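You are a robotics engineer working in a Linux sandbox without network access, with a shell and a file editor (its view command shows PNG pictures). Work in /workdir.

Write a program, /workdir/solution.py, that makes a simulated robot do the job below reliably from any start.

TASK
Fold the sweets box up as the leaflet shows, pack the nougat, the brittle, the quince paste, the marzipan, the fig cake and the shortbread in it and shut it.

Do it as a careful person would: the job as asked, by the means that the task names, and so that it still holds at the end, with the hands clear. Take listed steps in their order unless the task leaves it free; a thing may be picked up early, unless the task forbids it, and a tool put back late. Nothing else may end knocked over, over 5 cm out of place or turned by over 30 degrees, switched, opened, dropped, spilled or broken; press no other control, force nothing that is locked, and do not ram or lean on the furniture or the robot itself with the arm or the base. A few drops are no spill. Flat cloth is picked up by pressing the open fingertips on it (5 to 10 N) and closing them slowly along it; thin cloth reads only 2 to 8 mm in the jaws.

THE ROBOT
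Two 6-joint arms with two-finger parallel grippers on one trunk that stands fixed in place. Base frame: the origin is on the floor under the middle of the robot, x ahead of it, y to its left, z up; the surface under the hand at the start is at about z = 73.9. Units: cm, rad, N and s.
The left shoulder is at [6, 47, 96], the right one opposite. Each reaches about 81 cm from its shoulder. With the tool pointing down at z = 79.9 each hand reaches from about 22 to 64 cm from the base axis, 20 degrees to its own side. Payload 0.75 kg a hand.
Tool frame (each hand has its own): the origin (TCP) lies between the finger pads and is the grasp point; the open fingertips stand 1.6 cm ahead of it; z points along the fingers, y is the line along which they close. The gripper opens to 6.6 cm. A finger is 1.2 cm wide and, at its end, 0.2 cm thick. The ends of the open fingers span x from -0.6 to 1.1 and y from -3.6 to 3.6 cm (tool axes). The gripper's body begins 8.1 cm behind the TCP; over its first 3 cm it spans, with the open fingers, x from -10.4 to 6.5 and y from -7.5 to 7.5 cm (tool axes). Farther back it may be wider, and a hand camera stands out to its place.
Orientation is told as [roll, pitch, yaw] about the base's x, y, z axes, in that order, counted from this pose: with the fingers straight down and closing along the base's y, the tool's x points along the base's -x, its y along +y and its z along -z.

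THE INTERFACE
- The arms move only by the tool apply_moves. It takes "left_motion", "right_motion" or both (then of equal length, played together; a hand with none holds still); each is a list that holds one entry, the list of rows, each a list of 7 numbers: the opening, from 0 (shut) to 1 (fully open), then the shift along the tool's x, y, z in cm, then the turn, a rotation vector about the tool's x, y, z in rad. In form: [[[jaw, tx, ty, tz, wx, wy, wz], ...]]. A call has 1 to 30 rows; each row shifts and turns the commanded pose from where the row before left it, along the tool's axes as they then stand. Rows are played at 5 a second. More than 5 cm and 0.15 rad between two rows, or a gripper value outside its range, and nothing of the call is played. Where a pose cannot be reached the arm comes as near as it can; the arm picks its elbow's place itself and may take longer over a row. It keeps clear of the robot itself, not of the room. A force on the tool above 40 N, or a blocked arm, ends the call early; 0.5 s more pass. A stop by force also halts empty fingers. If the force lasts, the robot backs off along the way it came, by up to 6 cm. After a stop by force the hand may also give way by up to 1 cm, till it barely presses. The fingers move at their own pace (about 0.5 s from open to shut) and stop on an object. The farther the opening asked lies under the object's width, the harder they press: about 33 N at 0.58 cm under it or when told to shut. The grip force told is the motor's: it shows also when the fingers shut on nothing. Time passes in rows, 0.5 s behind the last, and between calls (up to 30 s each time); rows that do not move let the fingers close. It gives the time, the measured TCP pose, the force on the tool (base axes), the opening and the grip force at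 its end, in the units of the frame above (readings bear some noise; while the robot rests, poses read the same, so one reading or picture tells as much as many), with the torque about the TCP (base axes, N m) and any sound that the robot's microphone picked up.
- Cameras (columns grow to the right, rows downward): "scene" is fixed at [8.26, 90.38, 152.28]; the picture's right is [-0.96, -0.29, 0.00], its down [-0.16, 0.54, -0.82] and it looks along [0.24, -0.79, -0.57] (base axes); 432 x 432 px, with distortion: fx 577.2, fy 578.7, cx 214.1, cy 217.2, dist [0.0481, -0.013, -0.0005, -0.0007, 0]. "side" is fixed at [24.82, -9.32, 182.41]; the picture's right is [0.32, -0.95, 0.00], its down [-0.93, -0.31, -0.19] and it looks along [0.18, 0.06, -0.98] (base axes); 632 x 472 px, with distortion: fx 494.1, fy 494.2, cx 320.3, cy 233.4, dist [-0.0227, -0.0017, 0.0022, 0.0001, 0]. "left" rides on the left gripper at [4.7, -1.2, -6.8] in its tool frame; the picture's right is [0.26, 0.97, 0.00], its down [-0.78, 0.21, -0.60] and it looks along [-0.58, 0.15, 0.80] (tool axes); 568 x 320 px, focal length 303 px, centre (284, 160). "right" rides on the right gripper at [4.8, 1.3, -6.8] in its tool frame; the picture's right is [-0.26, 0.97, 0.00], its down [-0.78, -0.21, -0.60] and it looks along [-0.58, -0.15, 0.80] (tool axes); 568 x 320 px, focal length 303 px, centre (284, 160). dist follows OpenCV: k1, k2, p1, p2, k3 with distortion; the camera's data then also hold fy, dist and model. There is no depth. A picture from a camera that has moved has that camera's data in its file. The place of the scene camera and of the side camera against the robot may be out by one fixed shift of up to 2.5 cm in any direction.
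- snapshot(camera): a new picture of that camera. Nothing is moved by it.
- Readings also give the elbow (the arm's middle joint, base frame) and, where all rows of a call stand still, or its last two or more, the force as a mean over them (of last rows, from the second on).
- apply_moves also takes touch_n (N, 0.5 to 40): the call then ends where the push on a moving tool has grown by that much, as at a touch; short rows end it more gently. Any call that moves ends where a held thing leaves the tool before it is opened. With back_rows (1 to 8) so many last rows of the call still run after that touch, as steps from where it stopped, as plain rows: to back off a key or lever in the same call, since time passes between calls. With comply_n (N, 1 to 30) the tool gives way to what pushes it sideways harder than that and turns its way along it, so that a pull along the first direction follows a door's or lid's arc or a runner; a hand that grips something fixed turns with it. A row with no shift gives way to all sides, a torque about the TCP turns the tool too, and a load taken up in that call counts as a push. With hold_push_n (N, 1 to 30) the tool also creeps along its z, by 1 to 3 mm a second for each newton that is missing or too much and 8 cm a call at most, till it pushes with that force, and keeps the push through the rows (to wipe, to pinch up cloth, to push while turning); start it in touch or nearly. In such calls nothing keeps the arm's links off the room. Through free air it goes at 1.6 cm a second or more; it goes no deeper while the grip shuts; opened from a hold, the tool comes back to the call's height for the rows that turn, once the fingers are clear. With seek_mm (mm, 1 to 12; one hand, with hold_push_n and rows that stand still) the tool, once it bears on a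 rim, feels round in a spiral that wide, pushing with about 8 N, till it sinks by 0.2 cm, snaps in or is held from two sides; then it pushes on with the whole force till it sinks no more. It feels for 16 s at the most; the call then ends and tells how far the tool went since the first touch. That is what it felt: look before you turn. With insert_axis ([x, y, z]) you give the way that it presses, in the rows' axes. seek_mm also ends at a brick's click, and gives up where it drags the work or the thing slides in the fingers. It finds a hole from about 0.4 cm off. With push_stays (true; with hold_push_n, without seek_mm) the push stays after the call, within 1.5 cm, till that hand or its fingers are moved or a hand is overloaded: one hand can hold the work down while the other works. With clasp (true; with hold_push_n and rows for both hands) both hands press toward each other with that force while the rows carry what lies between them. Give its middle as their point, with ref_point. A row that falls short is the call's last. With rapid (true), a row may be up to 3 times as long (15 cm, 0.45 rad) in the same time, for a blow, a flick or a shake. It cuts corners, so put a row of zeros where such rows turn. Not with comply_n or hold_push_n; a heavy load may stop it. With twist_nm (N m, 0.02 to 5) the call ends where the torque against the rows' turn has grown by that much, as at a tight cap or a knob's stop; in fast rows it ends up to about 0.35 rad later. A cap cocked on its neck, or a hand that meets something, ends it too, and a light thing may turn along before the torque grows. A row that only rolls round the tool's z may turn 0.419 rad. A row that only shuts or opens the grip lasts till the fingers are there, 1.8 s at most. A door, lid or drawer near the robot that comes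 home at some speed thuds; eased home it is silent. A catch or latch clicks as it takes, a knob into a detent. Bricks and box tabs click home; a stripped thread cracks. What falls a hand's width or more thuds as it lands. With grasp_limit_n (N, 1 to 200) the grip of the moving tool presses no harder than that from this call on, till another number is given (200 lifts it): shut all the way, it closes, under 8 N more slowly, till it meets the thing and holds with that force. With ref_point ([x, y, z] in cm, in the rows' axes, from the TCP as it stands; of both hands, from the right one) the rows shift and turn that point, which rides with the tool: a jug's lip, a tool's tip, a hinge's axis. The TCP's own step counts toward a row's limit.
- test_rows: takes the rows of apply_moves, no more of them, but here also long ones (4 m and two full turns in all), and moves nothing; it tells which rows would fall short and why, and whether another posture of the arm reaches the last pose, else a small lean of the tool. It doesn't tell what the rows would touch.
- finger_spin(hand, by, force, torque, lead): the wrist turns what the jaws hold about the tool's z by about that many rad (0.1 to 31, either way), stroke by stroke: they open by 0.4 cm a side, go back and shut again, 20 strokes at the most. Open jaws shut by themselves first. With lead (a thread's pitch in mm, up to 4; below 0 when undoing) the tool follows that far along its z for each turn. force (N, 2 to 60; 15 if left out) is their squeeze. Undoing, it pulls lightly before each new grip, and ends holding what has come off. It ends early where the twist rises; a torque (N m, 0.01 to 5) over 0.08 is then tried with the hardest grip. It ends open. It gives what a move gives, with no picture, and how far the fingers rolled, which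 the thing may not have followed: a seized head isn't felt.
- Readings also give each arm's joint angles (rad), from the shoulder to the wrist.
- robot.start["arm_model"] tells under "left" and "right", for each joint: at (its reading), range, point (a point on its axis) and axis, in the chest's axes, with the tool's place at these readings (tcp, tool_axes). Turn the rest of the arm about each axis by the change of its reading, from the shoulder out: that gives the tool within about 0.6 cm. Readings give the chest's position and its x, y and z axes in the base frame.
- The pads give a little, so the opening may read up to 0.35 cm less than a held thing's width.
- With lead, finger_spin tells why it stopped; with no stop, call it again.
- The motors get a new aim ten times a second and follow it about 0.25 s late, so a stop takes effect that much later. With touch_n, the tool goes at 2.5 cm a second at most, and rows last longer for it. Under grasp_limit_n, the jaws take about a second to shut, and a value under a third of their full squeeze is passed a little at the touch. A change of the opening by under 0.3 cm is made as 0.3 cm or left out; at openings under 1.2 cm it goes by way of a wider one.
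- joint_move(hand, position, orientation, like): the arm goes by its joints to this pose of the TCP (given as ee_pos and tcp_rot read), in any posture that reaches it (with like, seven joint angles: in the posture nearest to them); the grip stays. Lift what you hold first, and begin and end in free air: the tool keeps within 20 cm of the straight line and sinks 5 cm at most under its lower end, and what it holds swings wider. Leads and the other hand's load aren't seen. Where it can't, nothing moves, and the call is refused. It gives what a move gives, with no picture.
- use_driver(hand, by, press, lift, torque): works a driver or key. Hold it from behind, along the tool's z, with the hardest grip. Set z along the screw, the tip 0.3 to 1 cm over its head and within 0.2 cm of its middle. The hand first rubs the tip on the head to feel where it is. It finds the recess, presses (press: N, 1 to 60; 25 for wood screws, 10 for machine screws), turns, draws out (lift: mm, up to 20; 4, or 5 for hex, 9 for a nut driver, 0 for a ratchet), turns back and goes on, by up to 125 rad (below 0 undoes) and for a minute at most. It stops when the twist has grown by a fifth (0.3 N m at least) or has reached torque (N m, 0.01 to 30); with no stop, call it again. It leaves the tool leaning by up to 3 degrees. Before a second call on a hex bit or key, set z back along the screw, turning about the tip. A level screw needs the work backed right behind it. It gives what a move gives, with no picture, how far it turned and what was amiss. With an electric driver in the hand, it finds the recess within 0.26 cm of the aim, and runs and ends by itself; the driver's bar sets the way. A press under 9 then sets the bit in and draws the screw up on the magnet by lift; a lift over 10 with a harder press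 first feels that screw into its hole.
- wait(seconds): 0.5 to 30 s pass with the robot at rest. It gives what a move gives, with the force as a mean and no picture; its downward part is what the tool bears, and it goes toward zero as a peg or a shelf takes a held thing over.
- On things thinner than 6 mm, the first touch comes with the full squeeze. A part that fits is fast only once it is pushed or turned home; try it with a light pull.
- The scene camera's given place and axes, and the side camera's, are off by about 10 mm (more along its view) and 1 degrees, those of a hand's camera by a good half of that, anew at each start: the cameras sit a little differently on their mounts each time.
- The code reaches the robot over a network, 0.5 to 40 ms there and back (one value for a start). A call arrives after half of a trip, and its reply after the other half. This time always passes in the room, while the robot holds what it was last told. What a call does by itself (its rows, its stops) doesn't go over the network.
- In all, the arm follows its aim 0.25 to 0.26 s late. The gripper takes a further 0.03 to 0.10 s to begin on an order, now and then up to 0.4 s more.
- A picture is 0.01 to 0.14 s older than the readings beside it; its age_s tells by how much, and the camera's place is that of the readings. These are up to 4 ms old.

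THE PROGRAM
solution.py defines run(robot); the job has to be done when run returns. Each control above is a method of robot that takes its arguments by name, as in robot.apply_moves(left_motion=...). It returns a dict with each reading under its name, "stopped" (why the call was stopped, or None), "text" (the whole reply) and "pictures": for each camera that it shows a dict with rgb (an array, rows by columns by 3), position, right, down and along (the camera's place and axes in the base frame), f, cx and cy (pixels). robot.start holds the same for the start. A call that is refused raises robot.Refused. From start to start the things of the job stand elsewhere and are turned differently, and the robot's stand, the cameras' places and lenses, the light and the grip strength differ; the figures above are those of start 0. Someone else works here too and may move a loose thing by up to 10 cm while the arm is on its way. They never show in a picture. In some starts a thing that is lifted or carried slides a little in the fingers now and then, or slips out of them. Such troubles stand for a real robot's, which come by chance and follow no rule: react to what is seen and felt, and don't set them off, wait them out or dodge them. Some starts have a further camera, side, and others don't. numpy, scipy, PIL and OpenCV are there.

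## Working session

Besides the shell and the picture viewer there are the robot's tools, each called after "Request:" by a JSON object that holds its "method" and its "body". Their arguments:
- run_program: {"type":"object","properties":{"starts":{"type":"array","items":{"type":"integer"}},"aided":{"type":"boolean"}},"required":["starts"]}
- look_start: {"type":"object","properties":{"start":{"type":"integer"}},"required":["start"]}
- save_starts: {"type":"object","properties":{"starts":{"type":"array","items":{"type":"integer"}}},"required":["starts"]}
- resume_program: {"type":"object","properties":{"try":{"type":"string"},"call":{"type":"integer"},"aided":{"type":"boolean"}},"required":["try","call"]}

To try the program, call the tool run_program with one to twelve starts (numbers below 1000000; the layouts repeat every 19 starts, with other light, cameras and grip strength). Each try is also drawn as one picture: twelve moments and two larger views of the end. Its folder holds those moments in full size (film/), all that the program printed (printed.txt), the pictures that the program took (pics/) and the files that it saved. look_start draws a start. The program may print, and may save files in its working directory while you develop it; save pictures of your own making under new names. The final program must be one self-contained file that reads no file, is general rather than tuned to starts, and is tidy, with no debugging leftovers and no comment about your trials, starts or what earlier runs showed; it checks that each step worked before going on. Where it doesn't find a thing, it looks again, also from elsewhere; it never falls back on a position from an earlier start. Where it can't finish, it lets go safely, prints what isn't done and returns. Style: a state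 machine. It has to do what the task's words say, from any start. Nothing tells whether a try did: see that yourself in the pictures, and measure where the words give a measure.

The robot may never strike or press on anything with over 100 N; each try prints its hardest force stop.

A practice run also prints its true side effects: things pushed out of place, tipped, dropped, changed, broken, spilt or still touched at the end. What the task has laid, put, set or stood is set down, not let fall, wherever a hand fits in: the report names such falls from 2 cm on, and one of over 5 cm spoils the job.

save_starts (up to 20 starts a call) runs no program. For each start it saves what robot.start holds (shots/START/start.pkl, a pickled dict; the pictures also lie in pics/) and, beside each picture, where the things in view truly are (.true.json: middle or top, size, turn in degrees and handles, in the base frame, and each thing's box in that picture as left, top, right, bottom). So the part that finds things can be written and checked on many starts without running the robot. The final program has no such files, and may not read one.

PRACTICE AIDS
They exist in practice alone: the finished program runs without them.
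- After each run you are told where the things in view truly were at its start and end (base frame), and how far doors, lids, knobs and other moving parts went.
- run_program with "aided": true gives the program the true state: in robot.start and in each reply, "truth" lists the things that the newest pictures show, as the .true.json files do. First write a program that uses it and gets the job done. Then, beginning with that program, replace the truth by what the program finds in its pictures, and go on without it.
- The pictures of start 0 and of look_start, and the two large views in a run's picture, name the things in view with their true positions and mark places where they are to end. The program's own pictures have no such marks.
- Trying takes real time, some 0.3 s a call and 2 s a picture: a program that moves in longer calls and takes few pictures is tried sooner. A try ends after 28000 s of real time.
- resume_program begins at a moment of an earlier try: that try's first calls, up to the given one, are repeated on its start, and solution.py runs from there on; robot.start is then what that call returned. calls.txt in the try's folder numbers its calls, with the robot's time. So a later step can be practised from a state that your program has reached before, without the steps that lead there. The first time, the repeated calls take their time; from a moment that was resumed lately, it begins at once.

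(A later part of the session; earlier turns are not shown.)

```bash
cd /workdir; sed -n 400,760p src/d_job.py
```

```text
        hand.pinch(way(option)[1], 4.5, 8, 4.5)
        hand.move(*way(option)[2:], dict(n=20))
        hand.check_pinch()
        hand.move(*[on_inner_wall(box, 14 + 16 * t, 141 - 41 * t, sign, f=ZERO) for t in np.linspace(0, 1, 6)],
                  *[on_inner_wall(between(box, goal, t), 30, 100, sign) for t in np.arange(1, 9) / 8])
        hand.trim(1)
        hand.release(3, 8)
        self.box = box.placed(*goal)
        self.box.update({'front wall': 23, 'wall top': 1, 'inner wall': 74})
        if self.look(FRONT_VIEWS, front_wall=10, inner_wall=20)['inner wall'] < 55:
            raise Trouble('the inner wall has not stayed bent')
        return None

    def roll_in(self):
        """Rolls the inner wall in over the ears and gets its tabs into their slots."""
        box = self.begin(FRONT_VIEWS, front_wall=30, inner_wall=15)
        if box['front wall'] > 78:
            return
        self.hold_floor()
        front = box['front wall']
        box.update(SPRUNG)
        self.fork(front)
        self.seat_tabs()
        self.left.release(4.5, 8)
        self.left.move(dict(p=self.left.p + vec(0, 16, 4)))
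        box.update(ROLLED_IN)
        with suppress(Trouble):
            if self.look(FRONT_VIEWS[:2], front_wall=20)['front wall'] > 78:
                box['front wall'] = 90
                return
        box.update(SPRUNG)
        raise Trouble('the front has sprung open')

    def fork(self, front):
        """One finger of the left hand raises the front wall, the other rolls the inner wall down; then they squeeze."""
        hand, box = self.left, self.box

        def at(v, z, lean, jaw, push=0, down=0, n=4):
            """Placed by the outer fingertip."""
            blade = Blade(hand, -box.V, lean)
            half = (jaw / 2 + 0.1) * blade.up
            return dict(p=box.at(-2, v, z) + half, R=flipped(blade.R), jaw=jaw, f=-push * box.V - down * UP, ramp=True,
                        m=np.cross(half, push * box.V - down * UP) / 100, n=n)

        def under(angle, push=0, n=1):
            return at(FLOOR + 4.1 * cos(angle) + 0.2, max(0.7, 4.1 * sin(angle)), 44, OPEN, push, n=n)

        def inner_tip():
            p, R = hand.pose()
            return (p - R[:, 1] * np.sign(R[:, 1] @ box.V) * (hand.opening() / 2 + 0.1))[2]

        hand.hover(at(16.4, 1.5, 44, OPEN, n=1), OPEN, 12)
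        hand.move(at(16.2, 0.7, 44, OPEN, n=2), under(front - 12, n=3), *[under(a, a / 22) for a in np.linspace(front, 86, 9)],
                  at(10.6, 4, 44, OPEN, 4, n=2), at(10.6, 4, 44, 4.2, 3, 1), at(10.7, 4.4, 20, 3.7, 1, 5))
        for lean, force in zip((12, 5, 3, 3, 3, 3, 3, 3, 3, 3), (11, 15, 15, 18, 18, 18, 18, 18, 20, 20)):
            z = inner_tip()
            jaw = max(2.6, 0.6 + 3.1 * np.sqrt(1 - np.clip((5.8 - z) / 3, 0, 0.9) ** 2))
            hand.move(at(10.7, max(1, z - 0.3 - jaw * sin(lean)), lean, jaw, 0, force if z > 1.8 else 8, 3))
            if z < 1.8:
                break
        if inner_tip() > 2.5:
            raise Trouble('the inner wall does not go down')
        hand.move(at(10.5, 1, 0, 2, 0, 5, 3), at(10.4, 1, 0, 0.9, 0, 2, 3), dict(jaw=0, n=4))
        hand.check_pinch()

    def seat_tabs(self):
        """The right hand presses on the front while the left one eases its squeeze, so that the inner wall sinks."""
        left, right, box = self.left, self.right, self.box
        thumb, top = Blade(right, arc(box.V, -box.U, 10), 58), box.at(7, 11.2, 5.3)
        thumb.R = max((thumb.R, flipped(thumb.R)), key=lambda R: right.margin([dict(p=top, R=R)]) - 0.2 * R[0, 0])
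        right.move(dict(f=ZERO, n=2), dict(p=right.p + 8 * UP + 6 * box.U))
        right.move(thumb.at(top + 4 * UP - 3 * box.V), thumb.at(top + 1.7 * UP))
        right.trim()
        thumb.press(top, 12)
        for _ in range(2):
            for squeeze in (18, 12, 8, 5):
                if 'click' not in self.rig.heard:
                    thumb.bear(top, 29)
                    left.move(dict(jaw=0, n=3), grasp_limit_n=squeeze)
            left.move(dict(jaw=0, n=4), grasp_limit_n=200)
        right.move(thumb.at(top, n=3), thumb.at(top + 4 * UP - 3 * box.V), thumb.at(top + 14 * UP - 8 * box.V))

    def click(self):
        """Presses on the inner edge of the front until the tabs click home."""
        hand = self.left
        if self.begin(FRONT_VIEWS, front_wall=30)['front wall'] < 78:
            self.box.update(SPRUNG)
            return 'roll_in',
        for u in (-1, 2, -4):
            tip = self.box.at(u, 8.7, 5.25)
            blade = Blade(hand, hand.heading(tip), 56)
            blade.hover(tip, 2)
            blade.press(tip, 12)
            blade.bear(tip, 28)
            if 'click' not in self.rig.heard:
                blade.bear(tip, 33)
            hand.move(blade.at(tip, n=3), blade.at(tip + 2 * UP + self.box.V), blade.at(tip + 5 * UP + 4 * self.box.V))
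            if 'click' in self.rig.heard:
                hand.move(dict(p=hand.p + vec(0, 12, 4)))
                self.box.update({'wall top': 90, 'inner wall': 90})
                self.view = None
                return None
        raise Trouble('the tabs have not clicked')

    # --- the lid

    def lid_slope(self):
        return self.box['back wall'] + self.box['lid']

    def lid_clearance(self):
        return 9 + (LID + WALL) * sin(self.lid_slope())

    def raise_lid(self, stage):
        """Swings the lid up by its flap, so that it stays high enough for a hand to get at it."""
        hand, (top, rest) = self.right, LID_SWINGS[stage]
        box = self.begin(LID_VIEWS, FLOOR_HOLD, back_wall=10, lid=12)
        now = vec(box['back wall'], box['lid'], box['flap'])
        top, rest = vec(*top, min(62, box['flap'])), vec(*rest, box['flap'])

        def swing(option, a, b, count):
            return [Lid(box, *at[:2]).grip('flap', at[2], (2.3, 0), *option) for at in np.linspace(a, b, count)]

        option = hand.easiest(lambda option: swing(option, now, top, 13), [(1, 0), (-1, 0), (1, -20), (-1, -20)])
        way = swing(option, now, top, 13)
        hand.pinch(way[0], 5 if stage == 'flat' else 3.5, self.lid_clearance() + 3, 4.5)
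        hand.move(*way[1:], dict(n=10))
        hand.check_pinch()
        hand.move(*swing(option, top, rest, 7)[1:])
        hand.release(3.5, 6)
        box.update({'back wall': 24, 'lid': 16} if stage == 'flat' else {'back wall': 10, 'lid': 18})
        self.look(LID_VIEWS, back_wall=10, lid=10)
        if self.lid_slope() < 18:
            raise Trouble('the lid has not stayed up')

    def lift_wing(self, part):
        """Takes a wing of the raised lid from its end and bends it up."""
        hand = self.right
        box = self.begin(LID_VIEWS, FLOOR_HOLD, back_wall=10, lid=12, **{part: 30})
        if box[part] > 45:
            return None
        lid = Lid(box, box['back wall'], box['lid'])

        def way(option):
            return [lid.grip(part, a, (1.4, 14.5), *option, m=lid.axis(part) * 0.4 * min(1, a / 60))
                    for a in np.linspace(max(0, box[part]), 126, 12)]

        option = max(((sign, slant) for sign in (1, -1) for slant in (70, 78, 86)), key=lambda o: hand.margin(way(o)))
        if hand.margin(way(option)) < 0.2:
            return 'raise_lid', 'flat'
        hand.pinch(way(option)[0], 5, self.lid_clearance(), 5.5)
        hand.move(*way(option)[1:], dict(n=5))
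        hand.check_pinch()
        hand.move(*[lid.grip(part, a, (1.4, 14.5), *option, f=ZERO) for a in np.linspace(118, 68, 6)])
        hand.release(3, 6)
        box[part] = 64
        if self.look(LID_VIEWS, back_wall=8, lid=8, **{part: 20})[part] < 40:
            raise Trouble('the wing has not stayed up')
        box[part] = 64
        return None

    def press(self, part):
        """Lays the lid on the table and presses a wing or the flap nearly flat on it, so that it stays upright."""
        hand = self.right
        box = self.begin(LID_VIEWS, FLOOR_HOLD, back_wall=10, lid=12, **{part: 30})
        if part != 'flap' and box[part] < 30:
            return 'lift_wing', part
        flat, where = Lid(box, 0, 0), (2.8, {'flap': 0, 'far wing': 9.5, 'near wing': 11}[part])
        first = 0 if box[part] < 30 else 84

        def way(sign):
            down = [Lid(box, box['back wall'] * (1 - t), box['lid'] * (1 - t))
                    .grip(part, first + min(1, 1.3 * t) * (84 - first), where, sign) for t in np.linspace(0, 1, 7)]
            return down + [flat.grip(part, a, where, sign, f=-max(0, a / 10 - 8) * UP,
                                     m=flat.axis(part) * (a - 79) / 240) for a in np.linspace(90, 139, 8)]

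        def pressing(angle, force, n=1):
            return dict(p=flat.grip(part, angle, where, sign)['p'], f=-force * UP, n=n)

        sign = hand.easiest(way, (1, -1))
        hand.pinch(way(sign)[0], 5.5, self.lid_clearance() + 3, 4)
        hand.move(*way(sign)[1:])
        hand.check_pinch()
        hand.move(pressing(146, 8), pressing(154, 10), pressing(160, 12), pressing(163, 12, 2), grasp_limit_n=9)
        for force in (17, 22):
            if hand.pose()[0][2] > 0.85 and hand.force()[2] < 24:
                hand.move(pressing(163, force, 2))
        self.rig.call('wait', seconds=5)
        hand.move(pressing(150, 6, 2), *[flat.grip(part, a, where, sign, f=ZERO) for a in np.linspace(132, 92, 6)],
                  grasp_limit_n=200)
        hand.release(2.5, 6)
        box.update({part: 90, 'back wall': 5, 'lid': -5})
        if self.look(LID_VIEWS, back_wall=4, lid=4, **{part: 12})[part] < 72:
            raise Trouble(f'the {part} has not stayed upright')
        box[part] = 90
        return None

    # --- the sweets

    def packed(self, name):
        """Where the latest look at the box shows the sweet in it, or None."""
        found = find_sweet(self.view, SWEETS[name], self.box.at(0, 0, CARD), 11)
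        return found if found.score > 0.3 and np.abs(self.box.local(found.p)).max() < FLOOR else None

    def in_slot(self, name, found):
        return bool(found) and norm(self.box.local(found.p)[:2] - SWEETS[name].slot) < 2

    def find(self, name):
        """Where a sweet lies on the table; all that are seen on the way are noted."""
        for x, y in SWEET_VIEWS:
            if name in self.sweets:
                break
            view = self.picture(self.left, vec(x, y, 0), TOOL_DOWN, 38, 14)
            for other, sweet in SWEETS.items() if view else ():
                found = find_sweet(view, sweet, vec(44, 14, 0), 32)
                if found.score > 0.3 and np.abs(self.box.local(found.p)).max() > FLOOR:
                    self.sweets[other] = found
        if name not in self.sweets:
            raise Trouble(f'the {name} is not to be seen')
        return self.sweets.pop(name)

    def way_to_pack(self, sweet, found):
        """The waypoints from a grasp of the sweet to just over its slot, and the width of that grasp.

        The hand has to lean to reach the slot, so it takes the sweet with as nearly that lean as it can.
        """
        hand, box, (u, v) = self.left, self.box, sweet.slot
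        lean = next((lean for lean in range(12, 45, 3) if hand.margin(
            [dict(p=box.at(u, v - 0.5, z), R=leaning(-box.V, lean, box.U)) for z in (8, 1)]) > 0.03), 45)
        setting, options = leaning(-box.V, lean, box.U), []
        for turn in (0, 90, 180, 270) if sweet.length < 5.5 else (0, 180):
            for skew in (0, -12, 12):
                heading = arc(X, Y, found.yaw + turn + skew)
                if heading @ hand.heading(found.p) > -0.2:
                    options += [(abs(lean - own) + 1.5 * abs(skew) + 4 * (turn % 180 > 0), own, heading,
                                 sweet.length if turn % 180 else sweet.width) for own in range(0, 46, 3)]
        for _, own, heading, width in sorted(options, key=lambda option: option[0]):
            R, over = leaning(heading, own, np.cross(UP, heading)), 6.6 + abs(sin(lean - own)) * sweet.length / 2
            if hand.margin([dict(p=found.p + z * UP, R=R) for z in (8, 0.6)]) < 0.03:
                continue
            route = [found.p + 0.65 * UP]
            if np.abs(box.local(found.p)).max() < FLOOR:
                route += [found.p + over * UP]
            else:
                route += [found.p + 3.8 * UP, box.at(u, 19, 4.2), box.at(u, 15.5, over)]
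            route += [box.at(u, v, over), box.at(u, v, 3.4)]
            ways = [[dict(p=p, R=R if i < turn else setting) for i, p in enumerate(route)] for turn in range(2, len(route) - 1)]
            margins = [hand.margin(way) for way in ways]
            if max(margins) > -5:
                return ways[int(np.argmax(margins))], width
        raise Trouble('the sweet is out of reach')

    def close_in(self, name, found):
        """Measures the sweet from near by, brings the open fingers over it and makes sure that it is still there."""
        hand, camera, sweet = self.left, self.cameras['left'], SWEETS[name]
        for _ in range(3):
            closing = self.way_to_pack(sweet, found)[0][0]['R'][:, 1]
            views = (self.picture(hand, found.p + UP, leaning(np.cross(closing, UP), lean, closing), 19, 8) for lean in (0, 12, 24))
            view = next(filter(None, views), None)
            before, found = found, find_sweet(view, sweet, found.p, 13) if view else found
            if found.score < 0.25:
                raise Trouble(f'the {name} is not where it was')
            if norm(found.p - before.p) < 3:
                way, width = self.way_to_pack(sweet, found)
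                hand.jump(dict(way[0], p=found.p + 8 * UP))
                hand.hover(dict(way[0], p=found.p + 3.3 * UP), min(OPEN, width + 2.2), 8)
                close = find_sweet(camera.shoot(), sweet, found.p, 1.5)
                if close.score > 0.2 and norm(close.p - found.p) < 1.2 and abs(sin(close.yaw - found.yaw)) < 0.25:
                    return way, width
        raise Trouble(f'the {name} does not keep its place')

    def pack(self, name):
        hand = self.left
        if self.held_down:
            self.unhold()
            self.view = None
        self.begin()
        found = self.packed(name)
        if self.in_slot(name, found):
            return
        way, width = self.close_in(name, found or self.find(name))
        hand.move(dict(way[0], n=3))
        hand.move(dict(jaw=0, n=6), grasp_limit_n=5)
        gripped = hand.opening()
        if not -0.7 < gripped - width < 0.9:
            raise Trouble(f'the {name} is not in the fingers')
        try:
            hand.move(*way[1:])
            hand.trim()
        except Trouble:
            if hand.opening() > gripped - 0.8:
                hand.move(dict(p=hand.p + (way[-2]['p'] - hand.p) * UP), dict(way[0], p=way[0]['p'] + 6 * UP), dict(way[0], n=4))
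            raise
        hand.move(dict(p=hand.p - 2.7 * UP, n=4), {})
        hand.move(dict(jaw=min(OPEN, gripped + 1), n=3), way[-2], dict(p=way[-2]['p'] + 24 * self.box.V + 4 * UP), grasp_limit_n=200)
        self.look()
        if not self.in_slot(name, self.packed(name)):
            raise Trouble(f'the {name} is not in its place')

    # --- shutting

    def shut(self):
        """The right hand pushes the back wall up and tips the lid over; the left one tucks the flap in."""
        left, right = self.left, self.right
        box = self.begin(LID_VIEWS, FRONT_HOLD, back_wall=10, lid=12)
        upright = Blade(right, box.V, 66).R

        def push(v, z, lean, jaw=0, force=0, n=1):
            blade = Blade(right, box.V, lean, jaw)
            blade.R = turned(box.U, lean - 66) @ upright
            return blade.at(box.at(0, v, z), force * box.V, jaw=jaw, ramp=True, n=n)

        finger = Blade(left, left.heading(box.at(0, 8.8, 0)), 56)

        def tuck(angle, gap=0.0, n=1):
            return finger.at(box.at(0, LID * sin(angle) - FLOOR + gap, max(5.7, 3.05 + LID * cos(angle))), n=n)

        lid = Lid(box, box['back wall'], box['lid'])
        _, v, z = box.local(lid.hinge + 16.5 * lid.along - 1.5 * lid.inside)
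        v, z = min(v, -24), min(z, 13)
        right.hover(push(v - 10, z, 66), 0, self.lid_clearance() + 2)
        right.move(push(v, z, 66), push(-24, 13, 66), push(-18, 13, 66), push(-15.5, 9, 66, n=3), push(-14.5, 4.3, 66, n=4),
                   push(-10.4, 4.2, 66, 0, 2, 6))
        if box.local(right.pose()[0])[1] < -11.5:
            raise Trouble('the back wall does not come up')
        right.move(push(-10.4, 4.2, 66, OPEN, 2, 5), push(-10.6, 4.2, 25, OPEN, n=8))
        self.held_down = None
        left.move(dict(f=ZERO, n=2), finger.at(box.at(0, 10.5, 5.8)), finger.at(box.at(0, 14, 7)), tuck(69, 3.5))
        right.move(push(-10.6, 4.2, 21, OPEN, n=3))
        left.trim()
        left.move(tuck(69, n=5))
        self.rig.together({left: [tuck(a, -0.1, 4) for a in (75.5, 82)],
                           right: [push(-10.6, 4.2, 90 - a, OPEN, n=4) for a in (75.5, 82)]})
        left.move(finger.at(box.at(0, 12, 8), n=3))
        right.move(push(-10.4, 4.2, 8, OPEN, n=4))
        top = box.at(0, 7.5, 5.3)
        finger = Blade(left, left.heading(top), 38)
        finger.hover(top, 3)
        finger.press(top, 16)
        right.move(dict(p=right.p - 2 * box.V + 3 * UP, f=ZERO, n=3), dict(p=right.p - 2 * box.V + 12 * UP))
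        left.move(finger.at(top, n=2), finger.at(top + 2 * UP, n=4), finger.at(top + 10 * UP + 16 * box.V))
        box.update({'back wall': 88, 'lid': 90, 'flap': 90})

    def check(self):
        box = self.look(back_wall=15, lid=15)
        if box['back wall'] + box['lid'] < 170:
            print('The lid has not stayed shut.')
            return 'shut',
        return None


def run(robot):
    job = Job(robot)
    while job.step():
        pass
```

```bash
cd /workdir; cat src/b_vision.py
```

```text
# ----------------------------------------------------------------------------------------------------- the box

Panel = namedtuple('Panel', 'name parent hinge outward outline')
SIDES = {'near': -1, 'far': 1}
CARD = 0.3
FLOOR, WALL, LID = 10.15, 4.9, 19.3
EAR_CREASE, WING_CREASE = 9.85, 9.7


def blank_panels():
    """The panels of the flat blank in box axes, each after the one that it is hinged to."""
    def strip(name, parent, *half):
        hinge = half[0][1]
        outline = np.array([*half, *[(-u, v) for u, v in half[::-1]]])
        return Panel(name, parent, vec(0, hinge, 0), vec(0, np.sign(hinge), 0), outline)

    panels = [strip('floor', None, (10.15, -10.15), (10.15, 10.15)),
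              strip('front wall', 'floor', (10.25, 10.15), (10.25, 15.05)),
              strip('wall top', 'front wall', (9.85, 15.05), (9.85, 15.65)),
              strip('inner wall', 'wall top', (9.85, 15.65), (9.85, 20.37)),
              strip('back wall', 'floor', (10.15, -10.15), (10.15, -15.05)),
              strip('lid', 'back wall', (9.7, -15.05), (9.7, -34.35)),
              strip('flap', 'lid', (9.27, -34.35), (8.1, -38.49))]
    for side, s in SIDES.items():
        def part(name, parent, hinge, outward, *outline):
            return Panel(f'{side} {name}', parent, vec(*hinge, 0), vec(*outward, 0), np.array(outline) * [s, 1])

        panels += [part('side', 'floor', (s * FLOOR, 0), (s, 0),
                        (10.15, -9.85), (15.04, -9.85), (15.04, 9.85), (10.15, 9.85)),
                   part('front ear', f'{side} side', (0, EAR_CREASE), (0, 1),
                        (10.46, 9.85), (14.85, 9.85), (14.85, 13.85), (13.9, 15.77), (10.46, 15.77)),
                   part('back ear', f'{side} side', (0, -EAR_CREASE), (0, -1),
                        (10.46, -9.85), (14.85, -9.85), (14.85, -13.47), (13.9, -15.45), (10.46, -15.45)),
                   part('wing', 'lid', (s * WING_CREASE, 0), (s, 0), (9.7, -15.4), (10.27, -15.68), (11.6, -16.6),
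                        (12.95, -18.43), (13.82, -20.3), (13.82, -32.2), (9.7, -33.75))]
    return panels


PANELS = blank_panels()
BOX_KEYS = ['x', 'y', 'yaw'] + [panel.name for panel in PANELS[1:]]


def spins(axis, angles):
    return Rotation.from_rotvec(np.outer(np.radians(angles), axis)).as_matrix()


def box_faces(states, eye):
    """For rows of values in the order of BOX_KEYS: the corners of each panel's face towards the eye."""
    frames = {'floor': (spins(UP, states[:, 2]), np.c_[states[:, :2], np.full(len(states), CARD / 2)])}
    for panel, angles in zip(PANELS[1:], states[:, 3:].T):
        (R, t), Q = frames[panel.parent], spins(np.cross(panel.outward, UP), angles)
        frames[panel.name] = R @ Q, t + np.einsum('nij,nj->ni', R, panel.hinge - Q @ panel.hinge)
    faces = []
    for panel in PANELS:
        R, t = frames[panel.name]
        corners = t[:, None] + np.einsum('nij,kj->nki', R[:, :, :2], panel.outline)
        facing = np.tanh(((eye - t) * R[:, :, 2]).sum(1))
        faces.append(corners + (CARD / 2 * facing[:, None] * R[:, :, 2])[:, None])
    return faces


class Box(dict):
    """What is known of the box: its place, its yaw and the angle of each crease."""

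    def __init__(self, **known):
        super().__init__(dict.fromkeys(BOX_KEYS, 0.0), **known)

    def placed(self, x, y, yaw):
        return Box(**{**self, 'x': x, 'y': y, 'yaw': yaw})

    @property
    def pose(self):
        return vec(self['x'], self['y'], self['yaw'])

    @property
    def axes(self):
        return turned(UP, self['yaw'])

    @property
    def U(self):
        return self.axes[:, 0]

    @property
    def V(self):
        return self.axes[:, 1]

    def at(self, u, v, z):
        return vec(self['x'], self['y'], 0) + self.axes @ vec(u, v, z)

    def local(self, p):
        return self.axes.T @ (p - self.at(0, 0, 0))


# ------------------------------------------------------------------------------------------------------ vision

FINGER = np.array([[-0.5, 0, 1.6], [0.5, 0, 1.6], [0.5, 0.17, 1.6], [-0.5, 0.17, 1.6],
                   [-1.42, 0.25, -1], [1.27, 0.16, -1], [1.0, 1.33, -1], [-1.42, 0.9, -1]])
FINGER_ROOT = np.array([[-3, 0.6, -5.5], [1.9, 3.4, -5.5], [2.4, 0.5, -5.5], [-3, 3.4, -5.5], [2, 2, -3],
                        [2.8, 3.4, -4.5]])
CARD_TINT = vec(0.06, 0.15)


def search(score, mean, spread, rounds=8, count=90):
    """Maximises a score of rows of values by drawing them ever closer round the best ones."""
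    random, best = np.random.default_rng(0), mean
    for _ in range(rounds):
        trials = np.vstack([best, mean + spread * random.normal(size=(count, len(mean)))])
        elite = trials[np.argsort(-score(trials))[:max(10, count // 12)]]
        best, mean, spread = elite[0], elite.mean(0), 0.75 * elite.std(0) + 0.25 * spread
    return best


def soft_step(x, width):
    return 0.5 + 0.5 * np.tanh(x / width)


def pixels(image, points, order=1):
    return map_coordinates(image, [points[..., 1], points[..., 0]], order=order, mode='constant')


def tints(rgb):
    """Log ratios of red to green and of green to blue: they hardly change with shade or exposure."""
    logs = np.log(rgb + 2.0)
    return logs[..., :2] - logs[..., 1:]


class Camera:
    """A hand camera: its mount, measured from the fingertips, and the colour cast of its pictures."""

    def __init__(self, hand):
        self.hand = hand
        picture = hand.rig.call('snapshot', camera=hand.name)['pictures'][hand.name]
        p, R = hand.pose()
        self.place = R.T @ (picture['position'] - TABLE - p)
        self.axes = np.array([picture['right'], picture['down'], picture['along']]) @ R
        self.focus, self.centre = picture['f'], vec(picture['cx'], picture['cy']) - 0.5
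        self.shape = picture['rgb'].shape[:2]
        on_fingers = cv2.erode(self.finger_mask(hand.opening()), np.ones((41, 41))) > 0
        self.grey = np.median(tints(picture['rgb'][on_fingers]), axis=0)
        self.card = self.grey + CARD_TINT

    def image_of(self, q):
        """Pixels of points in the camera's axes."""
        return q[..., :2] / np.maximum(q[..., 2:], 0.5) * self.focus + self.centre

    def fingers(self, corners, opening, place):
        return [self.image_of(((corners + vec(0, opening / 2, 0)) * vec(1, s, 1) - TIP - place) @ self.axes.T)
                for s in (-1, 1)]

    def finger_mask(self, opening):
        mask = np.zeros(self.shape, np.uint8)
        for points in self.fingers(np.vstack([FINGER, FINGER_ROOT]), opening, self.place):
            cv2.fillConvexPoly(mask, cv2.convexHull(points.astype(np.int32)), 1)
        return cv2.dilate(mask, np.ones((7, 7)))

    def aim(self, target, R, distance):
        """The waypoint from which the target shows just above the gap between the fingers."""
        return dict(p=target - R @ (distance * unit(vec(0, -0.1, 1)) @ self.axes + self.place), R=R)

    def shoot(self):
        rgb = self.hand.rig.call('snapshot', camera=self.hand.name)['pictures'][self.hand.name]['rgb']
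        return View(self, rgb, self.hand.joints(), self.hand.opening())

    def learn_card(self, views):
        """Moves the tint of card to where the bright pixels near it are densest."""
        colours = np.vstack([view.colour[::4, ::4].reshape(-1, 3) for view in views])
        found = tints(colours)
        for width in (0.05, 0.05, 0.04, 0.04, 0.03, 0.03):
            weights = colours[:, 1] ** 2 * np.exp(-0.5 * (((found - self.card) / width) ** 2).sum(1))
            self.card = weights @ found / (weights.sum() + 1e-9)

    def learn_mount(self, views):
        """Finds the camera's place from the outline of the open fingers, which stay dark in every view."""
        brightest = np.log(np.max([view.colour[..., 1] for view in views], axis=0) + 2)
        opening, edges = views[0].opening, []
        for points in self.fingers(FINGER, opening, self.place):
            hull = cv2.convexHull(points.astype(np.float32), clockwise=True, returnPoints=False).ravel()
            edges.append(np.array([(a, b) for a, b in zip(hull, np.roll(hull, -1)) if min(a, b) < 4]))

        def contrast(image, reach, places):
            total, along = 0, np.linspace(0.05, 0.95, 12)[:, None]
            for points, pairs in zip(self.fingers(FINGER, opening, places[:, None]), edges):
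                a, b = points[:, pairs[:, 0], None], points[:, pairs[:, 1], None]
                out = (b - a)[..., ::-1] * vec(-1, 1) / norm(b - a, axis=-1, keepdims=True) * reach
                step = pixels(image, a + along * (b - a) + out) - pixels(image, a + along * (b - a) - out)
                lengths = norm(FINGER[pairs[:, 0]] - FINGER[pairs[:, 1]], axis=1)
                total = total + np.clip(step, -0.8, 0.8).mean(2) @ lengths
            return total

        for reach, spread in ((8, 0.6), (3, 0.15), (1.2, 0.05)):
            image = cv2.GaussianBlur(brightest, (0, 0), reach / 2)
            self.place = search(lambda places: contrast(image, reach, places), self.place, np.full(3, spread), 6, 300)


class View:
    """One picture with the joints at which it was taken."""

    def __init__(self, camera, rgb, joints, opening):
        self.camera, self.joints, self.opening = camera, joints, opening
        self.colour = cv2.GaussianBlur(rgb.astype(np.float32), (0, 0), 0.9)
        self.refresh()

    def refresh(self):
        """Applies the present calibration. `cardness` is 1 on card, -1 on the background and 0 on the robot."""
        camera = self.camera
        p, R = camera.hand.pose_at(self.joints)
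        self.eye, self.axes = p + R @ camera.place, camera.axes @ R.T
        self.free = 1.0 - camera.finger_mask(self.opening)
        red, yellow = np.moveaxis(tints(self.colour) - camera.card, -1, 0)
        coloured = soft_step(np.maximum(np.abs(red) - 0.09, yellow - 0.16), 0.03)
        grey = soft_step(-yellow - 0.07, 0.02) * (1 - coloured * (red > 0))
        card = (1 - coloured) * (1 - grey) * self.free
        green = self.colour[..., 1]
        level = np.percentile(green[card > 0.5], 60) if (card > 0.5).sum() > 100 else 120
        lit, dazzled = soft_step(green / level - 0.4, 0.1), soft_step(self.colour.max(2) - 248, 4)
        bright = soft_step(green / level - 0.9, 0.15)
        self.cardness = (card * lit - coloured * (1 - grey) - 0.5 * grey * bright) * (1 - dazzled) * self.free

    def seen(self, points):
        """Points in the camera's axes."""
        return (points - self.eye) @ self.axes.T

    def spread_out(self, image, centre, half, cell):
        """An image of this view as it lies on a level square round the centre."""
        steps = np.arange(-half, half, cell)
        x, y = np.meshgrid(steps, steps)
        q = self.seen(centre + np.dstack([x, y, 0 * x]))
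        where = self.camera.image_of(q).astype(np.float32)
        where[q[..., 2] < 1] = -1
        return cv2.remap(image.astype(np.float32), where, None, cv2.INTER_LINEAR)


class Plan:
    """The cardness of a view spread out on the table top, to be compared with the outlines of solids."""

    def __init__(self, view, centre, half=45, cell=0.36):
        self.eye, self.corner, self.cell = view.eye, centre[:2] - half, cell
        self.values = view.spread_out(view.cardness, centre, half, cell)

    def cells(self, points):
        """Where the lines of sight through the points meet the table."""
        stretch = self.eye[2] / np.maximum(self.eye[2] - points[..., 2:], 1)
        return (self.eye[:2] + (points[..., :2] - self.eye[:2]) * stretch - self.corner) / self.cell

    def covers(self, faces):
        polygons = [np.round(16 * self.cells(face)).astype(np.int32) for face in faces]
        for corners in zip(*polygons):
            mask = np.zeros(self.values.shape, np.uint8)
            for polygon in corners:
                cv2.fillConvexPoly(mask, polygon, 1, shift=4)
            yield mask

    def scores(self, faces):
        """The sum of the image, in cm2, under each of the solids."""
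        return np.array([cv2.mean(self.values, mask)[0] * cv2.countNonZero(mask)
                         for mask in self.covers(faces)]) * self.cell ** 2


def outline_samples():
    """Points along all panel edges, as the indices of two corners, the share of the way, and the panel."""
    samples, first = [], 0
    for number, panel in enumerate(PANELS):
        count = len(panel.outline)
        for a in range(count):
            b = (a + 1) % count
            n = max(1, int(norm(panel.outline[b] - panel.outline[a]) / 0.6))
            samples += [(first + a, first + b, (i + 0.5) / n, number) for i in range(n)]
        first += count
    a, b, share, number = np.array(samples).T
    return a.astype(int), b.astype(int), share[:, None], number.astype(int)


class BoxFit:
    """Fits the box to one view: by the area of card first, then by the edges of its outline.

    `spreads` names the values that may have changed, each with how far. The view itself may be off by a small
    shift and turn of the camera, the last six unknowns.
    """
    FROM, TO, SHARE, PANEL = outline_samples()

    def __init__(self, view, box, spreads, wobble=(0.05, 0.003)):
        self.view, self.keys = view, list(spreads)
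        self.known = np.array([box[key] for key in BOX_KEYS])
        self.columns = [BOX_KEYS.index(key) for key in self.keys]
        self.expected = np.r_[self.known[self.columns], np.zeros(6)]
        self.spread = np.r_[list(spreads.values()), np.repeat(wobble, 3)]
        self.x = self.expected.copy()
        self.plan = Plan(view, box.at(0, -9, 0))

    def faces(self, rows):
        states = np.tile(self.known, (len(rows), 1))
        states[:, self.columns] = rows[:, :len(self.keys)]
        return box_faces(states, self.view.eye)

    def by_area(self, count=90):
        mean, spread = self.expected[:-6], self.spread[:-6]
        self.x[:-6] = search(lambda rows: self.plan.scores(self.faces(rows)) - (((rows - mean) / spread) ** 2).sum(1),
                             mean, spread, 9, count)
        return self

    def in_image(self, rows, points):
        turns = Rotation.from_rotvec(rows[:, -3:]).as_matrix()
        return self.view.camera.image_of(np.einsum('nij,nkj->nki', turns, self.view.seen(points)) + rows[:, None, -6:-3])

    def outline(self, rows):
        corners = np.concatenate(self.faces(rows), axis=1)
        return self.in_image(rows, corners[:, self.FROM] * (1 - self.SHARE) + corners[:, self.TO] * self.SHARE)

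    def silhouette(self):
        """Which samples should show against the background, and their outward normals in the image."""
        def normals(corners, middles):
            along = corners[self.TO] - corners[self.FROM]
            out = along[:, ::-1] * vec(1, -1) / (norm(along, axis=1, keepdims=True) + 1e-9)
            return out * np.sign(((corners[self.FROM] - middles[self.PANEL]) * out).sum(1, keepdims=True))

        rows = self.x[None]
        faces = self.faces(rows)
        corners, middles = np.hstack(faces)[0], np.array([face[0].mean(0) for face in faces])
        points = corners[self.FROM] * (1 - self.SHARE) + corners[self.TO] * self.SHARE
        beside = self.plan.cells(points) + 2 * normals(self.plan.cells(corners), self.plan.cells(middles))
        shown = (pixels(next(self.plan.covers(faces)), beside, 0) == 0) & (self.view.seen(points)[:, 2] > 4)
        return shown, normals(self.in_image(rows, corners[None])[0], self.in_image(rows, middles[None])[0])

    def edges(self, points, normals, reach):
        """How far along its normal each point has an edge from card to background, and whether it has one."""
        steps = np.arange(-reach - 4, reach + 4.1, 0.5)
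        lines = points[:, None] + steps[:, None] * normals[:, None]
        slope = np.abs(np.gradient(pixels(self.view.colour[..., 1], lines), axis=1))[:, 8:-8]
        cardness = pixels(self.view.cardness, lines)
        inside, outside = cardness[:, :-16] + cardness[:, 3:-13], -cardness[:, 16:] - cardness[:, 13:-3]
        strength = slope * np.clip(np.minimum(inside, 2 * outside), 0, 1) * (1 - 0.4 * np.abs(steps[8:-8]) / reach)
        row, best = np.arange(len(points)), strength[:, 1:-1].argmax(1) + 1
        before, peak, after = (slope[row, best + i] for i in (-1, 0, 1))
        between = np.clip(0.5 * (before - after) / np.minimum(before - 2 * peak + after, -1e-6), -1, 1)
        return steps[8 + best] + 0.5 * between, strength[row, best] > 1.2

    def by_edges(self, reaches=(10, 7, 5, 3, 3)):
        nudges = np.diag(self.spread * 1e-3)
        for reach in reaches:
            (shown, normals), points = self.silhouette(), self.outline(np.vstack([self.x, self.x + nudges]))
            offsets, found = self.edges(points[0], normals, reach)
            used = shown & found
            J = ((points[1:, used] - points[0, used]) * normals[used]).sum(2).T / 1e-3
            step, noise = np.zeros(len(self.x)), max(0.7, reach / 5)
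            for _ in range(5):
                weights = 0.3 / (noise ** 2 + (offsets[used] - J @ step) ** 2)
                self.information = J.T @ (weights[:, None] * J) + np.eye(len(step))
                pull = J.T @ (weights * offsets[used]) + (self.expected - self.x) / self.spread
                step = np.linalg.solve(self.information, pull)
            self.x = self.x + step * self.spread
        clear = np.all([np.abs(pixels(self.view.cardness, points[0] + d * normals)) > 0.25 for d in (-4, 4)], axis=0)
        self.matched = int((used & (np.abs(offsets) < 2)).sum())
        self.quality = self.matched / max(40, (shown & (clear | used)).sum())
        return self

    def values(self):
        return dict(zip(self.keys, self.x))

    def covariance(self):
        return np.linalg.inv(self.information) * np.outer(self.spread, self.spread)

    def doubt(self):
        """The largest standard error of the values."""
        return np.sqrt(np.diag(self.covariance())[:-6].max())


def calibrate(views, box):
    """Finds each arm's joint offsets and camera tilt, and the pose of the flat blank, from views of it.

    Returns how many of each hand's views agree with the result.
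    """
    cameras = list(dict.fromkeys(view.camera for view in views))
    mounts = {camera: (camera.place, camera.axes) for camera in cameras}
    spread = np.tile(np.radians([1.2, 1.2, 1.5, 2.5, 2.5, 2.5, 0.5, 0.5, 0.5]), len(cameras))
    unsteady = np.diag(np.repeat([0.05, 0.002], 3) ** 2)

    def adopt(x):
        box.update(zip(BOX_KEYS, x[:3]))
        for camera, part in zip(cameras, np.split(x[3:], len(cameras))):
            (place, axes), tilt = mounts[camera], spin(part[6:])
            camera.hand.offsets, camera.place, camera.axes = part[:6], tilt @ place, axes @ tilt.T

    def sighting(view, rough):
        """The blank's origin and axes as the camera saw them, and the weights of their errors."""
        view.refresh()
        guess = Box(**BoxFit(view, box, dict(x=2.5, y=2.5, yaw=4)).by_area(60).values()) if rough else box
        fit = BoxFit(view, guess, {}, (1.5, 0.06))
        fit.by_edges((16, 12, 8, 5, 3, 3) if rough else (5, 3, 3))
        turn, weights = spin(fit.x[3:]), np.linalg.cholesky(np.linalg.inv(fit.covariance() + unsteady)).T
        origin = turn @ view.seen(guess.at(0, 0, 0)) + fit.x[:3]
        return view, origin, turn @ view.axes @ guess.axes, weights * (fit.quality > 0.5)

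    def errors(x, sightings):
        adopt(x)
        rows = []
        for view, origin, axes, weights in sightings:
            p, R = view.camera.hand.pose_at(view.joints)
            to_camera = view.camera.axes @ R.T
            turn = axes @ (to_camera @ box.axes).T
            shift = origin - turn @ to_camera @ (box.at(0, 0, 0) - p - R @ view.camera.place)
            rows.append(weights @ np.r_[shift, rotvec(turn)])
        return np.r_[np.ravel(rows), x[3:] / spread]

    x = np.r_[box.pose, np.zeros(len(spread))]
    for rough in (True, False):
        sightings = [sighting(view, rough) for view in views]
        x = least_squares(errors, x, x_scale=np.r_[1, 1, 2, spread], loss='soft_l1', f_scale=2, max_nfev=20,
                          args=(sightings,)).x
        misfit = norm(errors(x, sightings)[:6 * len(views)].reshape(-1, 6), axis=1)
    good = [view for (view, _, _, weights), error in zip(sightings, misfit) if weights.any() and error < 8]
    return [sum(view.camera is camera for view in good) for camera in cameras]


# -------------------------------------------------------------------------------------------------- the sweets

Sweet = namedtuple('Sweet', 'length width tint slot')
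Sighting = namedtuple('Sighting', 'p yaw score')
SWEET_HEIGHT = 1.85
SWEETS = {'nougat': Sweet(9, 3.8, (0.23, 0.85), (-4.9, -3.8)),
          'brittle': Sweet(8.5, 3, (0.85, 0.13), (-0.15, -3.8)),
          'quince paste': Sweet(6, 4.2, (0.66, 0.55), (4.8, -2.9)),
          'marzipan': Sweet(6.2, 3.6, (-0.22, 0.42), (0, 4.6)),
          'fig cake': Sweet(5.2, 4.4, (0.34, -0.26), (5.2, 4.2)),
          'shortbread': Sweet(5, 4, (-0.3, -0.35), (-5.2, 4.4))}


def find_sweet(view, sweet, centre, half):
    """Looks round the centre, on its level, for a pale label within a border of the sweet's colour.

    The score is 1 for a perfect match in full view.
    """
    found, tint = tints(view.colour) - view.camera.grey, np.array(sweet.tint)
    along = (found - CARD_TINT) @ unit(tint - CARD_TINT) / norm(tint - CARD_TINT)
    aside = norm(found - CARD_TINT - np.clip(along, 0, 1.4)[..., None] * (tint - CARD_TINT), axis=2)
    lit = view.free * soft_step(view.colour.max(2) / np.percentile(view.colour.max(2), 95) - 0.25, 0.06)
    pale = soft_step(0.15 - norm(found - CARD_TINT, axis=2), 0.04) * lit
    own = soft_step(along - 0.55, 0.15) * soft_step(0.1 + 0.12 * along - aside, 0.04) * lit
    clues = np.dstack([pale - own, own - pale])

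    def best(centre, half, cell, yaws):
        steps = np.arange(-int(5.5 / cell), int(5.5 / cell) + 1) * cell
        (x, y), half = np.meshgrid(steps, steps), half + steps[-1]
        image, sightings = view.spread_out(clues, centre + SWEET_HEIGHT * UP, half, cell), []
        for yaw in yaws:
            beyond = np.maximum(np.abs(x * cos(yaw) + y * sin(yaw)) - 0.41 * sweet.length,
                                np.abs(y * cos(yaw) - x * sin(yaw)) - 0.385 * sweet.width)
            label = np.clip(0.5 - beyond / cell, 0, 1)
            border = np.clip(0.5 - (beyond - 0.4) / cell, 0, 1) - label
            inner, outer = (cv2.matchTemplate(image[..., i], (part / part.sum()).astype(np.float32), cv2.TM_CCORR)
                            for i, part in enumerate((label, border)))
            _, score, _, place = cv2.minMaxLoc(np.minimum(inner, outer) / 2 + (inner + outer) / 4)
            sightings.append(Sighting(centre + (vec(*place, 0) * cell - (half - steps[-1]) * vec(1, 1, 0)), yaw, score))
        return max(sightings, key=lambda sighting: sighting.score)

    rough = best(centre, half, 0.25, np.arange(0, 180, 8))
    return best(rough.p, 0.8, 0.08, rough.yaw + np.arange(-9, 10, 1.5))
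```

```bash
cd /workdir; cat dev/harness.py; cat dev/stage.sh dev/sum.sh dev/dry.py; nproc; ls runs | tail -8
```

```text
# ---- development harness (not part of the final program)
import pickle, time, os, traceback
RESUME = None
STOP = None
np.set_printoptions(precision=2, suppress=True, linewidth=220, legacy='1.25')
def dbg(*a):
    with open('dbg.txt', 'a') as f: f.write(' '.join(map(str, a)) + '\n')
TRUE = {'near': 'right', 'far': 'left'}
def true_name(k):
    w = k.split(); n = ' '.join(TRUE.get(x, x) for x in w)
    return 'lid flap' if k == 'flap' else n.replace('wing', 'lid wing')
def short(k): return ''.join(w[0] for w in k.split())
class Spy:
    def __init__(s, robot, start): s.r, s.start, s.Refused, s.n, s.job, s.truth, s.pics = robot, start, robot.Refused, 0, None, {}, 0
    def __getattr__(s, control):
        def call(**k):
            s.n += 1
            try: r = getattr(s.r, control)(**k)
            except s.Refused as e: s.n -= 1; dbg('-', control, 'REFUSED', e); raise
            fr = [f.name for f in traceback.extract_stack()[:-1] if f.name not in ('call', 'play', 'move', 'step', 'run', '<module>', '<listcomp>', '<lambda>')][-2:]
            if control == 'snapshot':
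                s.truth = {t['name'].replace('sweets box ', ''): t for t in r.get('truth', [])}; s.pics += 1
                pickle.dump(dict(cam=k['camera'], pic=r['pictures'][k['camera']], read={a: b for a, b in r.items() if a not in ('pictures', 'text', 'truth')}, truth=s.truth), open(f'snaps/{s.n}.pkl', 'wb'))
            elif s.job:
                s.job.rig.reply.update(r); out = []
                for h in (s.job.left, s.job.right):
                    if h.name + '_motion' in k or k.get('hand') == h.name:
                        p, R = h.pose(); e = '' if 'hand' in k else f'e{(p - h.p).round(1)}'
                        out.append(f"{h.name[0]}{s.job.box.local(p).round(1)}{e} F{h.force().round().astype(int)} j{h.opening()}")
                dbg(s.n, f"{r['time_s']:.0f}s", '.'.join(fr), *out, r['stopped'] or '', *[l for l in r['text'].splitlines() if not l.startswith(('left_', 'right_', 'time_s', 'chest', 'left joints', 'right joints', 'stops so far'))])
            return r
        return call
def true_state(T):
    b = T.get('sweets box'); out = f"{b['centre'][:2]} {(b['yaw']) % 360 - 180:.1f} t{b.get('tilt')}" if b else ''
    return out + ' ' + ' '.join(f"{short(k)}={T[true_name(k)]['now']:.0f}" for k in BOX_KEYS[3:] if abs(T.get(true_name(k), {}).get('now', 0)) > 1)
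HAND = ('offsets', 'bias', 'jaw', 'q', 'sent', 'slack', 'f', 'm', 'p', 'R')
def run(robot):
    os.makedirs('snaps', exist_ok=True); os.makedirs('states', exist_ok=True); t0 = time.time()
    saved = RESUME and min([dict(pickle.load(open('/workdir/runs/%s/states/%d.pkl' % r, 'rb')), call=r[1]) for r in RESUME],
                           key=lambda d: abs(d['reply']['time_s'] - robot.start['time_s']) + norm(vec(*d['reply']['right_ee_pos']) - robot.start['right_ee_pos']))
    spy = Spy(robot, dict(robot.start, **({**saved['reply'], 'arm_model': saved['model']} if saved else {})))
    job = spy.job = Job(spy)
    if saved:
        spy.n = saved['call']; job.box = Box(**saved['box']); job.index, job.failures, job.held_down, job.rig.heard = saved['rest']
        job.index = job.states.index(saved['state']) if saved['state'] in job.states else job.index
        job.sweets = {k: Sighting(*v) for k, v in saved['sweets'].items()}
        for h in (job.left, job.right):
            vars(h).update(saved[h.name]); c = job.cameras[h.name] = Camera.__new__(Camera); vars(c).update(saved['cam' + h.name], hand=h)
        if saved['state'][0] != 'pack': job.view = True
    edges = BoxFit.by_edges
    def by_edges(fit, *a):
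        edges(fit, *a)
        if fit.keys: dbg(f"   fit {spy.n} q{fit.quality:.2f} n{fit.matched} d{fit.doubt():.1f}", *[f'{short(k)}={v:.1f}' for k, v in fit.values().items()], '| TRUE', true_state(spy.truth))
        return fit
    BoxFit.by_edges = by_edges
    G = Job.step.__globals__; finder, cal = G['find_sweet'], G['calibrate']
    def find(view, sweet, *a):
        f = finder(view, sweet, *a); n = [k for k, v in SWEETS.items() if v is sweet][0]; t = spy.truth.get(n)
        dbg(f'   sweet {spy.n} {n} {f.p.round(1)} {f.yaw:.0f} s{f.score:.2f}', *(['err', (f.p - t['centre'])[:2].round(1), round((f.yaw - t['yaw'] + 90) % 180 - 90), 'tilt', t.get('tilt')] if t else []))
        return f
    def calib(views, box):
        r = cal(views, box); dbg('   calibrated', r, len(views), box.pose, '| TRUE', true_state(spy.truth), *[np.degrees(h.offsets).round(1) for h in (job.left, job.right)]); return r
    G['find_sweet'], G['calibrate'] = find, calib
    G['print'] = lambda *a: (dbg('!!!', *a), __import__('builtins').print(*[str(x)[:130] for x in a]))
    try:
        while EXP(job, spy) if EXP else True:
            state = job.states[job.index]
            d = dict(model=spy.start['arm_model'], reply={k: v for k, v in job.rig.reply.items() if k not in ('pictures', 'truth')}, box=dict(job.box), state=state,
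                     rest=(job.index, job.failures, job.held_down and tuple(job.held_down), job.rig.heard), sweets={k: tuple(v) for k, v in job.sweets.items()})
            for h in (job.left, job.right):
                d[h.name] = {k: getattr(h, k) for k in HAND}
                if h.name in job.cameras: d['cam' + h.name] = {k: v for k, v in vars(job.cameras[h.name]).items() if k != 'hand'}
            pickle.dump(d, open(f'states/{spy.n}.pkl', 'wb'))
            dbg(f"=== {state} call {spy.n} sim {job.rig.reply['time_s']:.0f} real {time.time() - t0:.0f} at {time.strftime('%H:%M:%S')} pics {spy.pics}")
            if STOP and state[:len(STOP)] == STOP or sum(job.failures.values()) >= MAXFAIL or not job.step(): break
    except Exception as e:
        dbg(traceback.format_exc()); print('CRASH', repr(e))
    finally:
        dbg(f"=== end call {spy.n} sim {job.rig.reply['time_s']:.0f} real {time.time() - t0:.0f} at {time.strftime('%H:%M:%S')}")
MAXFAIL = 99
EXP = None
def peek(job, cam='scene'):
    job.rig.robot.snapshot(camera=cam); dbg('   peek', job.rig.robot.n, true_state(job.rig.robot.truth))
#!/bin/bash
# usage: dev/stage.sh "RESUME=('091_start3',120); STOP=('curl',); MAXFAIL=2"
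cd /workdir; dev/build.sh && (cat dev/final.py dev/harness.py; echo "$1") > solution.py && python3 -m py_compile solution.py
#!/bin/bash
# summary of a batch: dev/sum.sh 093
for d in /workdir/runs/$1_*; do echo "## $(basename $d) $(grep '=== end' $d/dbg.txt | cut -c9-45) last: $(grep '=== (' $d/dbg.txt | tail -1 | cut -c5-50)"; grep -E "!!!|REFUSED|Error" $d/dbg.txt | cut -c1-170; done
"""Kinematic dry run of dev/final.py: python3 dev/dry.py [starts] ; looks return the expected state plus a small error"""
import sys,pickle,json,time; sys.path.insert(0,'/workdir/dev')
import final
from final import *
np.set_printoptions(precision=2,suppress=True,linewidth=200,legacy='1.25')
class Fake:
    class Refused(Exception): pass
    def __init__(s,n):
        s.start=pickle.load(open(f'/workdir/shots/{n}/start.pkl','rb')); s.r=dict(s.start); s.calls=0; s.pics=0; s.width=.19
        s.arm={h:Arm(s.start['arm_model'][h],s.start['chest position']) for h in('left','right')}; s.q={h:np.array(s.r[h+'_joint angles'])[JOINTS] for h in s.arm}
    def out(s):
        s.calls+=1
        for h,a in s.arm.items():
            p,R,_=a.forward(s.q[h]); s.r[h+'_ee_pos']=list(p+TABLE); s.r[h+'_tcp_rot']=list(Rotation.from_matrix(R@TOOL_DOWN).as_euler('xyz')); s.r[h+'_joint angles']=list(np.insert(s.q[h],2,0))
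        return dict(s.r,stopped=None,text='heard: click')
    def apply_moves(s,left_motion=None,right_motion=None,**k):
        for h,mo in(('left',left_motion),('right',right_motion)):
            if not mo: continue
            assert 1<=len(mo[0])<=30; json.dumps(mo); p,R,_=s.arm[h].forward(s.q[h])
            for r in mo[0]: p=p+R@r[1:4]; R=R@spin(r[4:]); s.q[h],e=s.arm[h].inverse(p,R,s.q[h]); s.r[h+'_opening']=round(max(s.width,r[0]*6.6),2)
        s.r['time_s']+=.5+.2*len((left_motion or right_motion)[0]); return s.out()
    def joint_move(s,hand,position,orientation,like): s.q[hand]=np.array(like)[JOINTS]; s.r['time_s']+=2; return s.out()
    def wait(s,seconds): s.r['time_s']+=seconds; return s.out()
    def snapshot(s,camera): s.pics+=1; return s.out()
def truth(n):
    T={}
    for c in('scene','side','left','right'):
        try: d=json.load(open(f'/workdir/shots/{n}/pics/000_{c}.true.json'))
        except FileNotFoundError: continue
        for t in (d['things'] if isinstance(d,dict) else d): T[t['name']]=t
    return T
def dry(n,noise=1,verbose=False,psi=None):
    f=Fake(n); job=Job(f); T=truth(n); rnd=np.random.default_rng(n); b=T['sweets box']; P=[*b['centre'][:2],b['yaw']%360-180]
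    class Fit:
        quality=1
        def __init__(s,view,box,spreads): s.box=box; s.first=spreads['x']==7
        def by_area(s,c=0): return s
        def by_edges(s): return s
        def doubt(s): return 0
        def values(s):
            if s.first: return dict(zip(BOX_KEYS,P))
            st=job.states[job.index]; v={}
            if st[0] in('bring','crease') and getattr(job,'noised',None)!=tuple(s.box.pose): v=dict(zip(BOX_KEYS,s.box.pose+noise*rnd.uniform(-1,1,3)*[.8,.8,3])); job.noised=tuple(v.values())
            if st[0]=='raise_ear' and s.box[st[1]+' back ear']==40: v[st[1]+' back ear']=52
            if st[0]=='tip' and psi: v['back wall'],v['lid']=psi
            return v
    final.BoxFit=Fit; final.calibrate=lambda v,b:[5,5]; Camera.learn_card=Camera.learn_mount=lambda *a:None; View.__init__=View.refresh=lambda *a:None; Hand.trim=lambda *a:None
    def find(view,sw,c,half):
        nm=[k for k,v in SWEETS.items() if v is sw][0]; t=T[nm]
        if half==11: w=f.width; f.width=.19; return Sighting(job.box.at(*sw.slot,.3),0,float(w>1))
        return Sighting(vec(*t['centre'][:2],0),t['yaw'],1)
    final.find_sweet=find; g=Job.close_in
    def grasp(s,*a):
        R,w=g(s,*a); f.width=w; d=[round(np.degrees(np.arccos(-R[i]['R'][2,2]))) for i in(0,-1)]
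        if abs(d[0]-d[1])>7: print('  ',n,a[0],'leans',d)
        return R,w
    job.close_in=lambda *a:grasp(job,*a); final.print=lambda *a:print('  ',n,*a)
    while True:
        st=job.states[job.index]; t=f.r['time_s']; k=f.pics; c=time.process_time(); ok=job.step()
        if verbose: print(st,round(f.r['time_s']-t),'s',f.pics-k,'pics',round(time.process_time()-c,1),'cpu')
        if not ok: break
        if job.failures[st]: job.index=job.states.index(st)+1; job.failures.clear()
        if job.index>=len(job.states): break
    print(n,np.round(P),'sim',round(f.r['time_s']),'calls',f.calls,'pics',f.pics); return job
if __name__=='__main__':
    for n in map(int,sys.argv[1:]): dry(n,verbose=len(sys.argv)==2)
2
095_start3
096_start3
097_start3
098_start3
099_start12
099_start3
099_start5
099_start9
```

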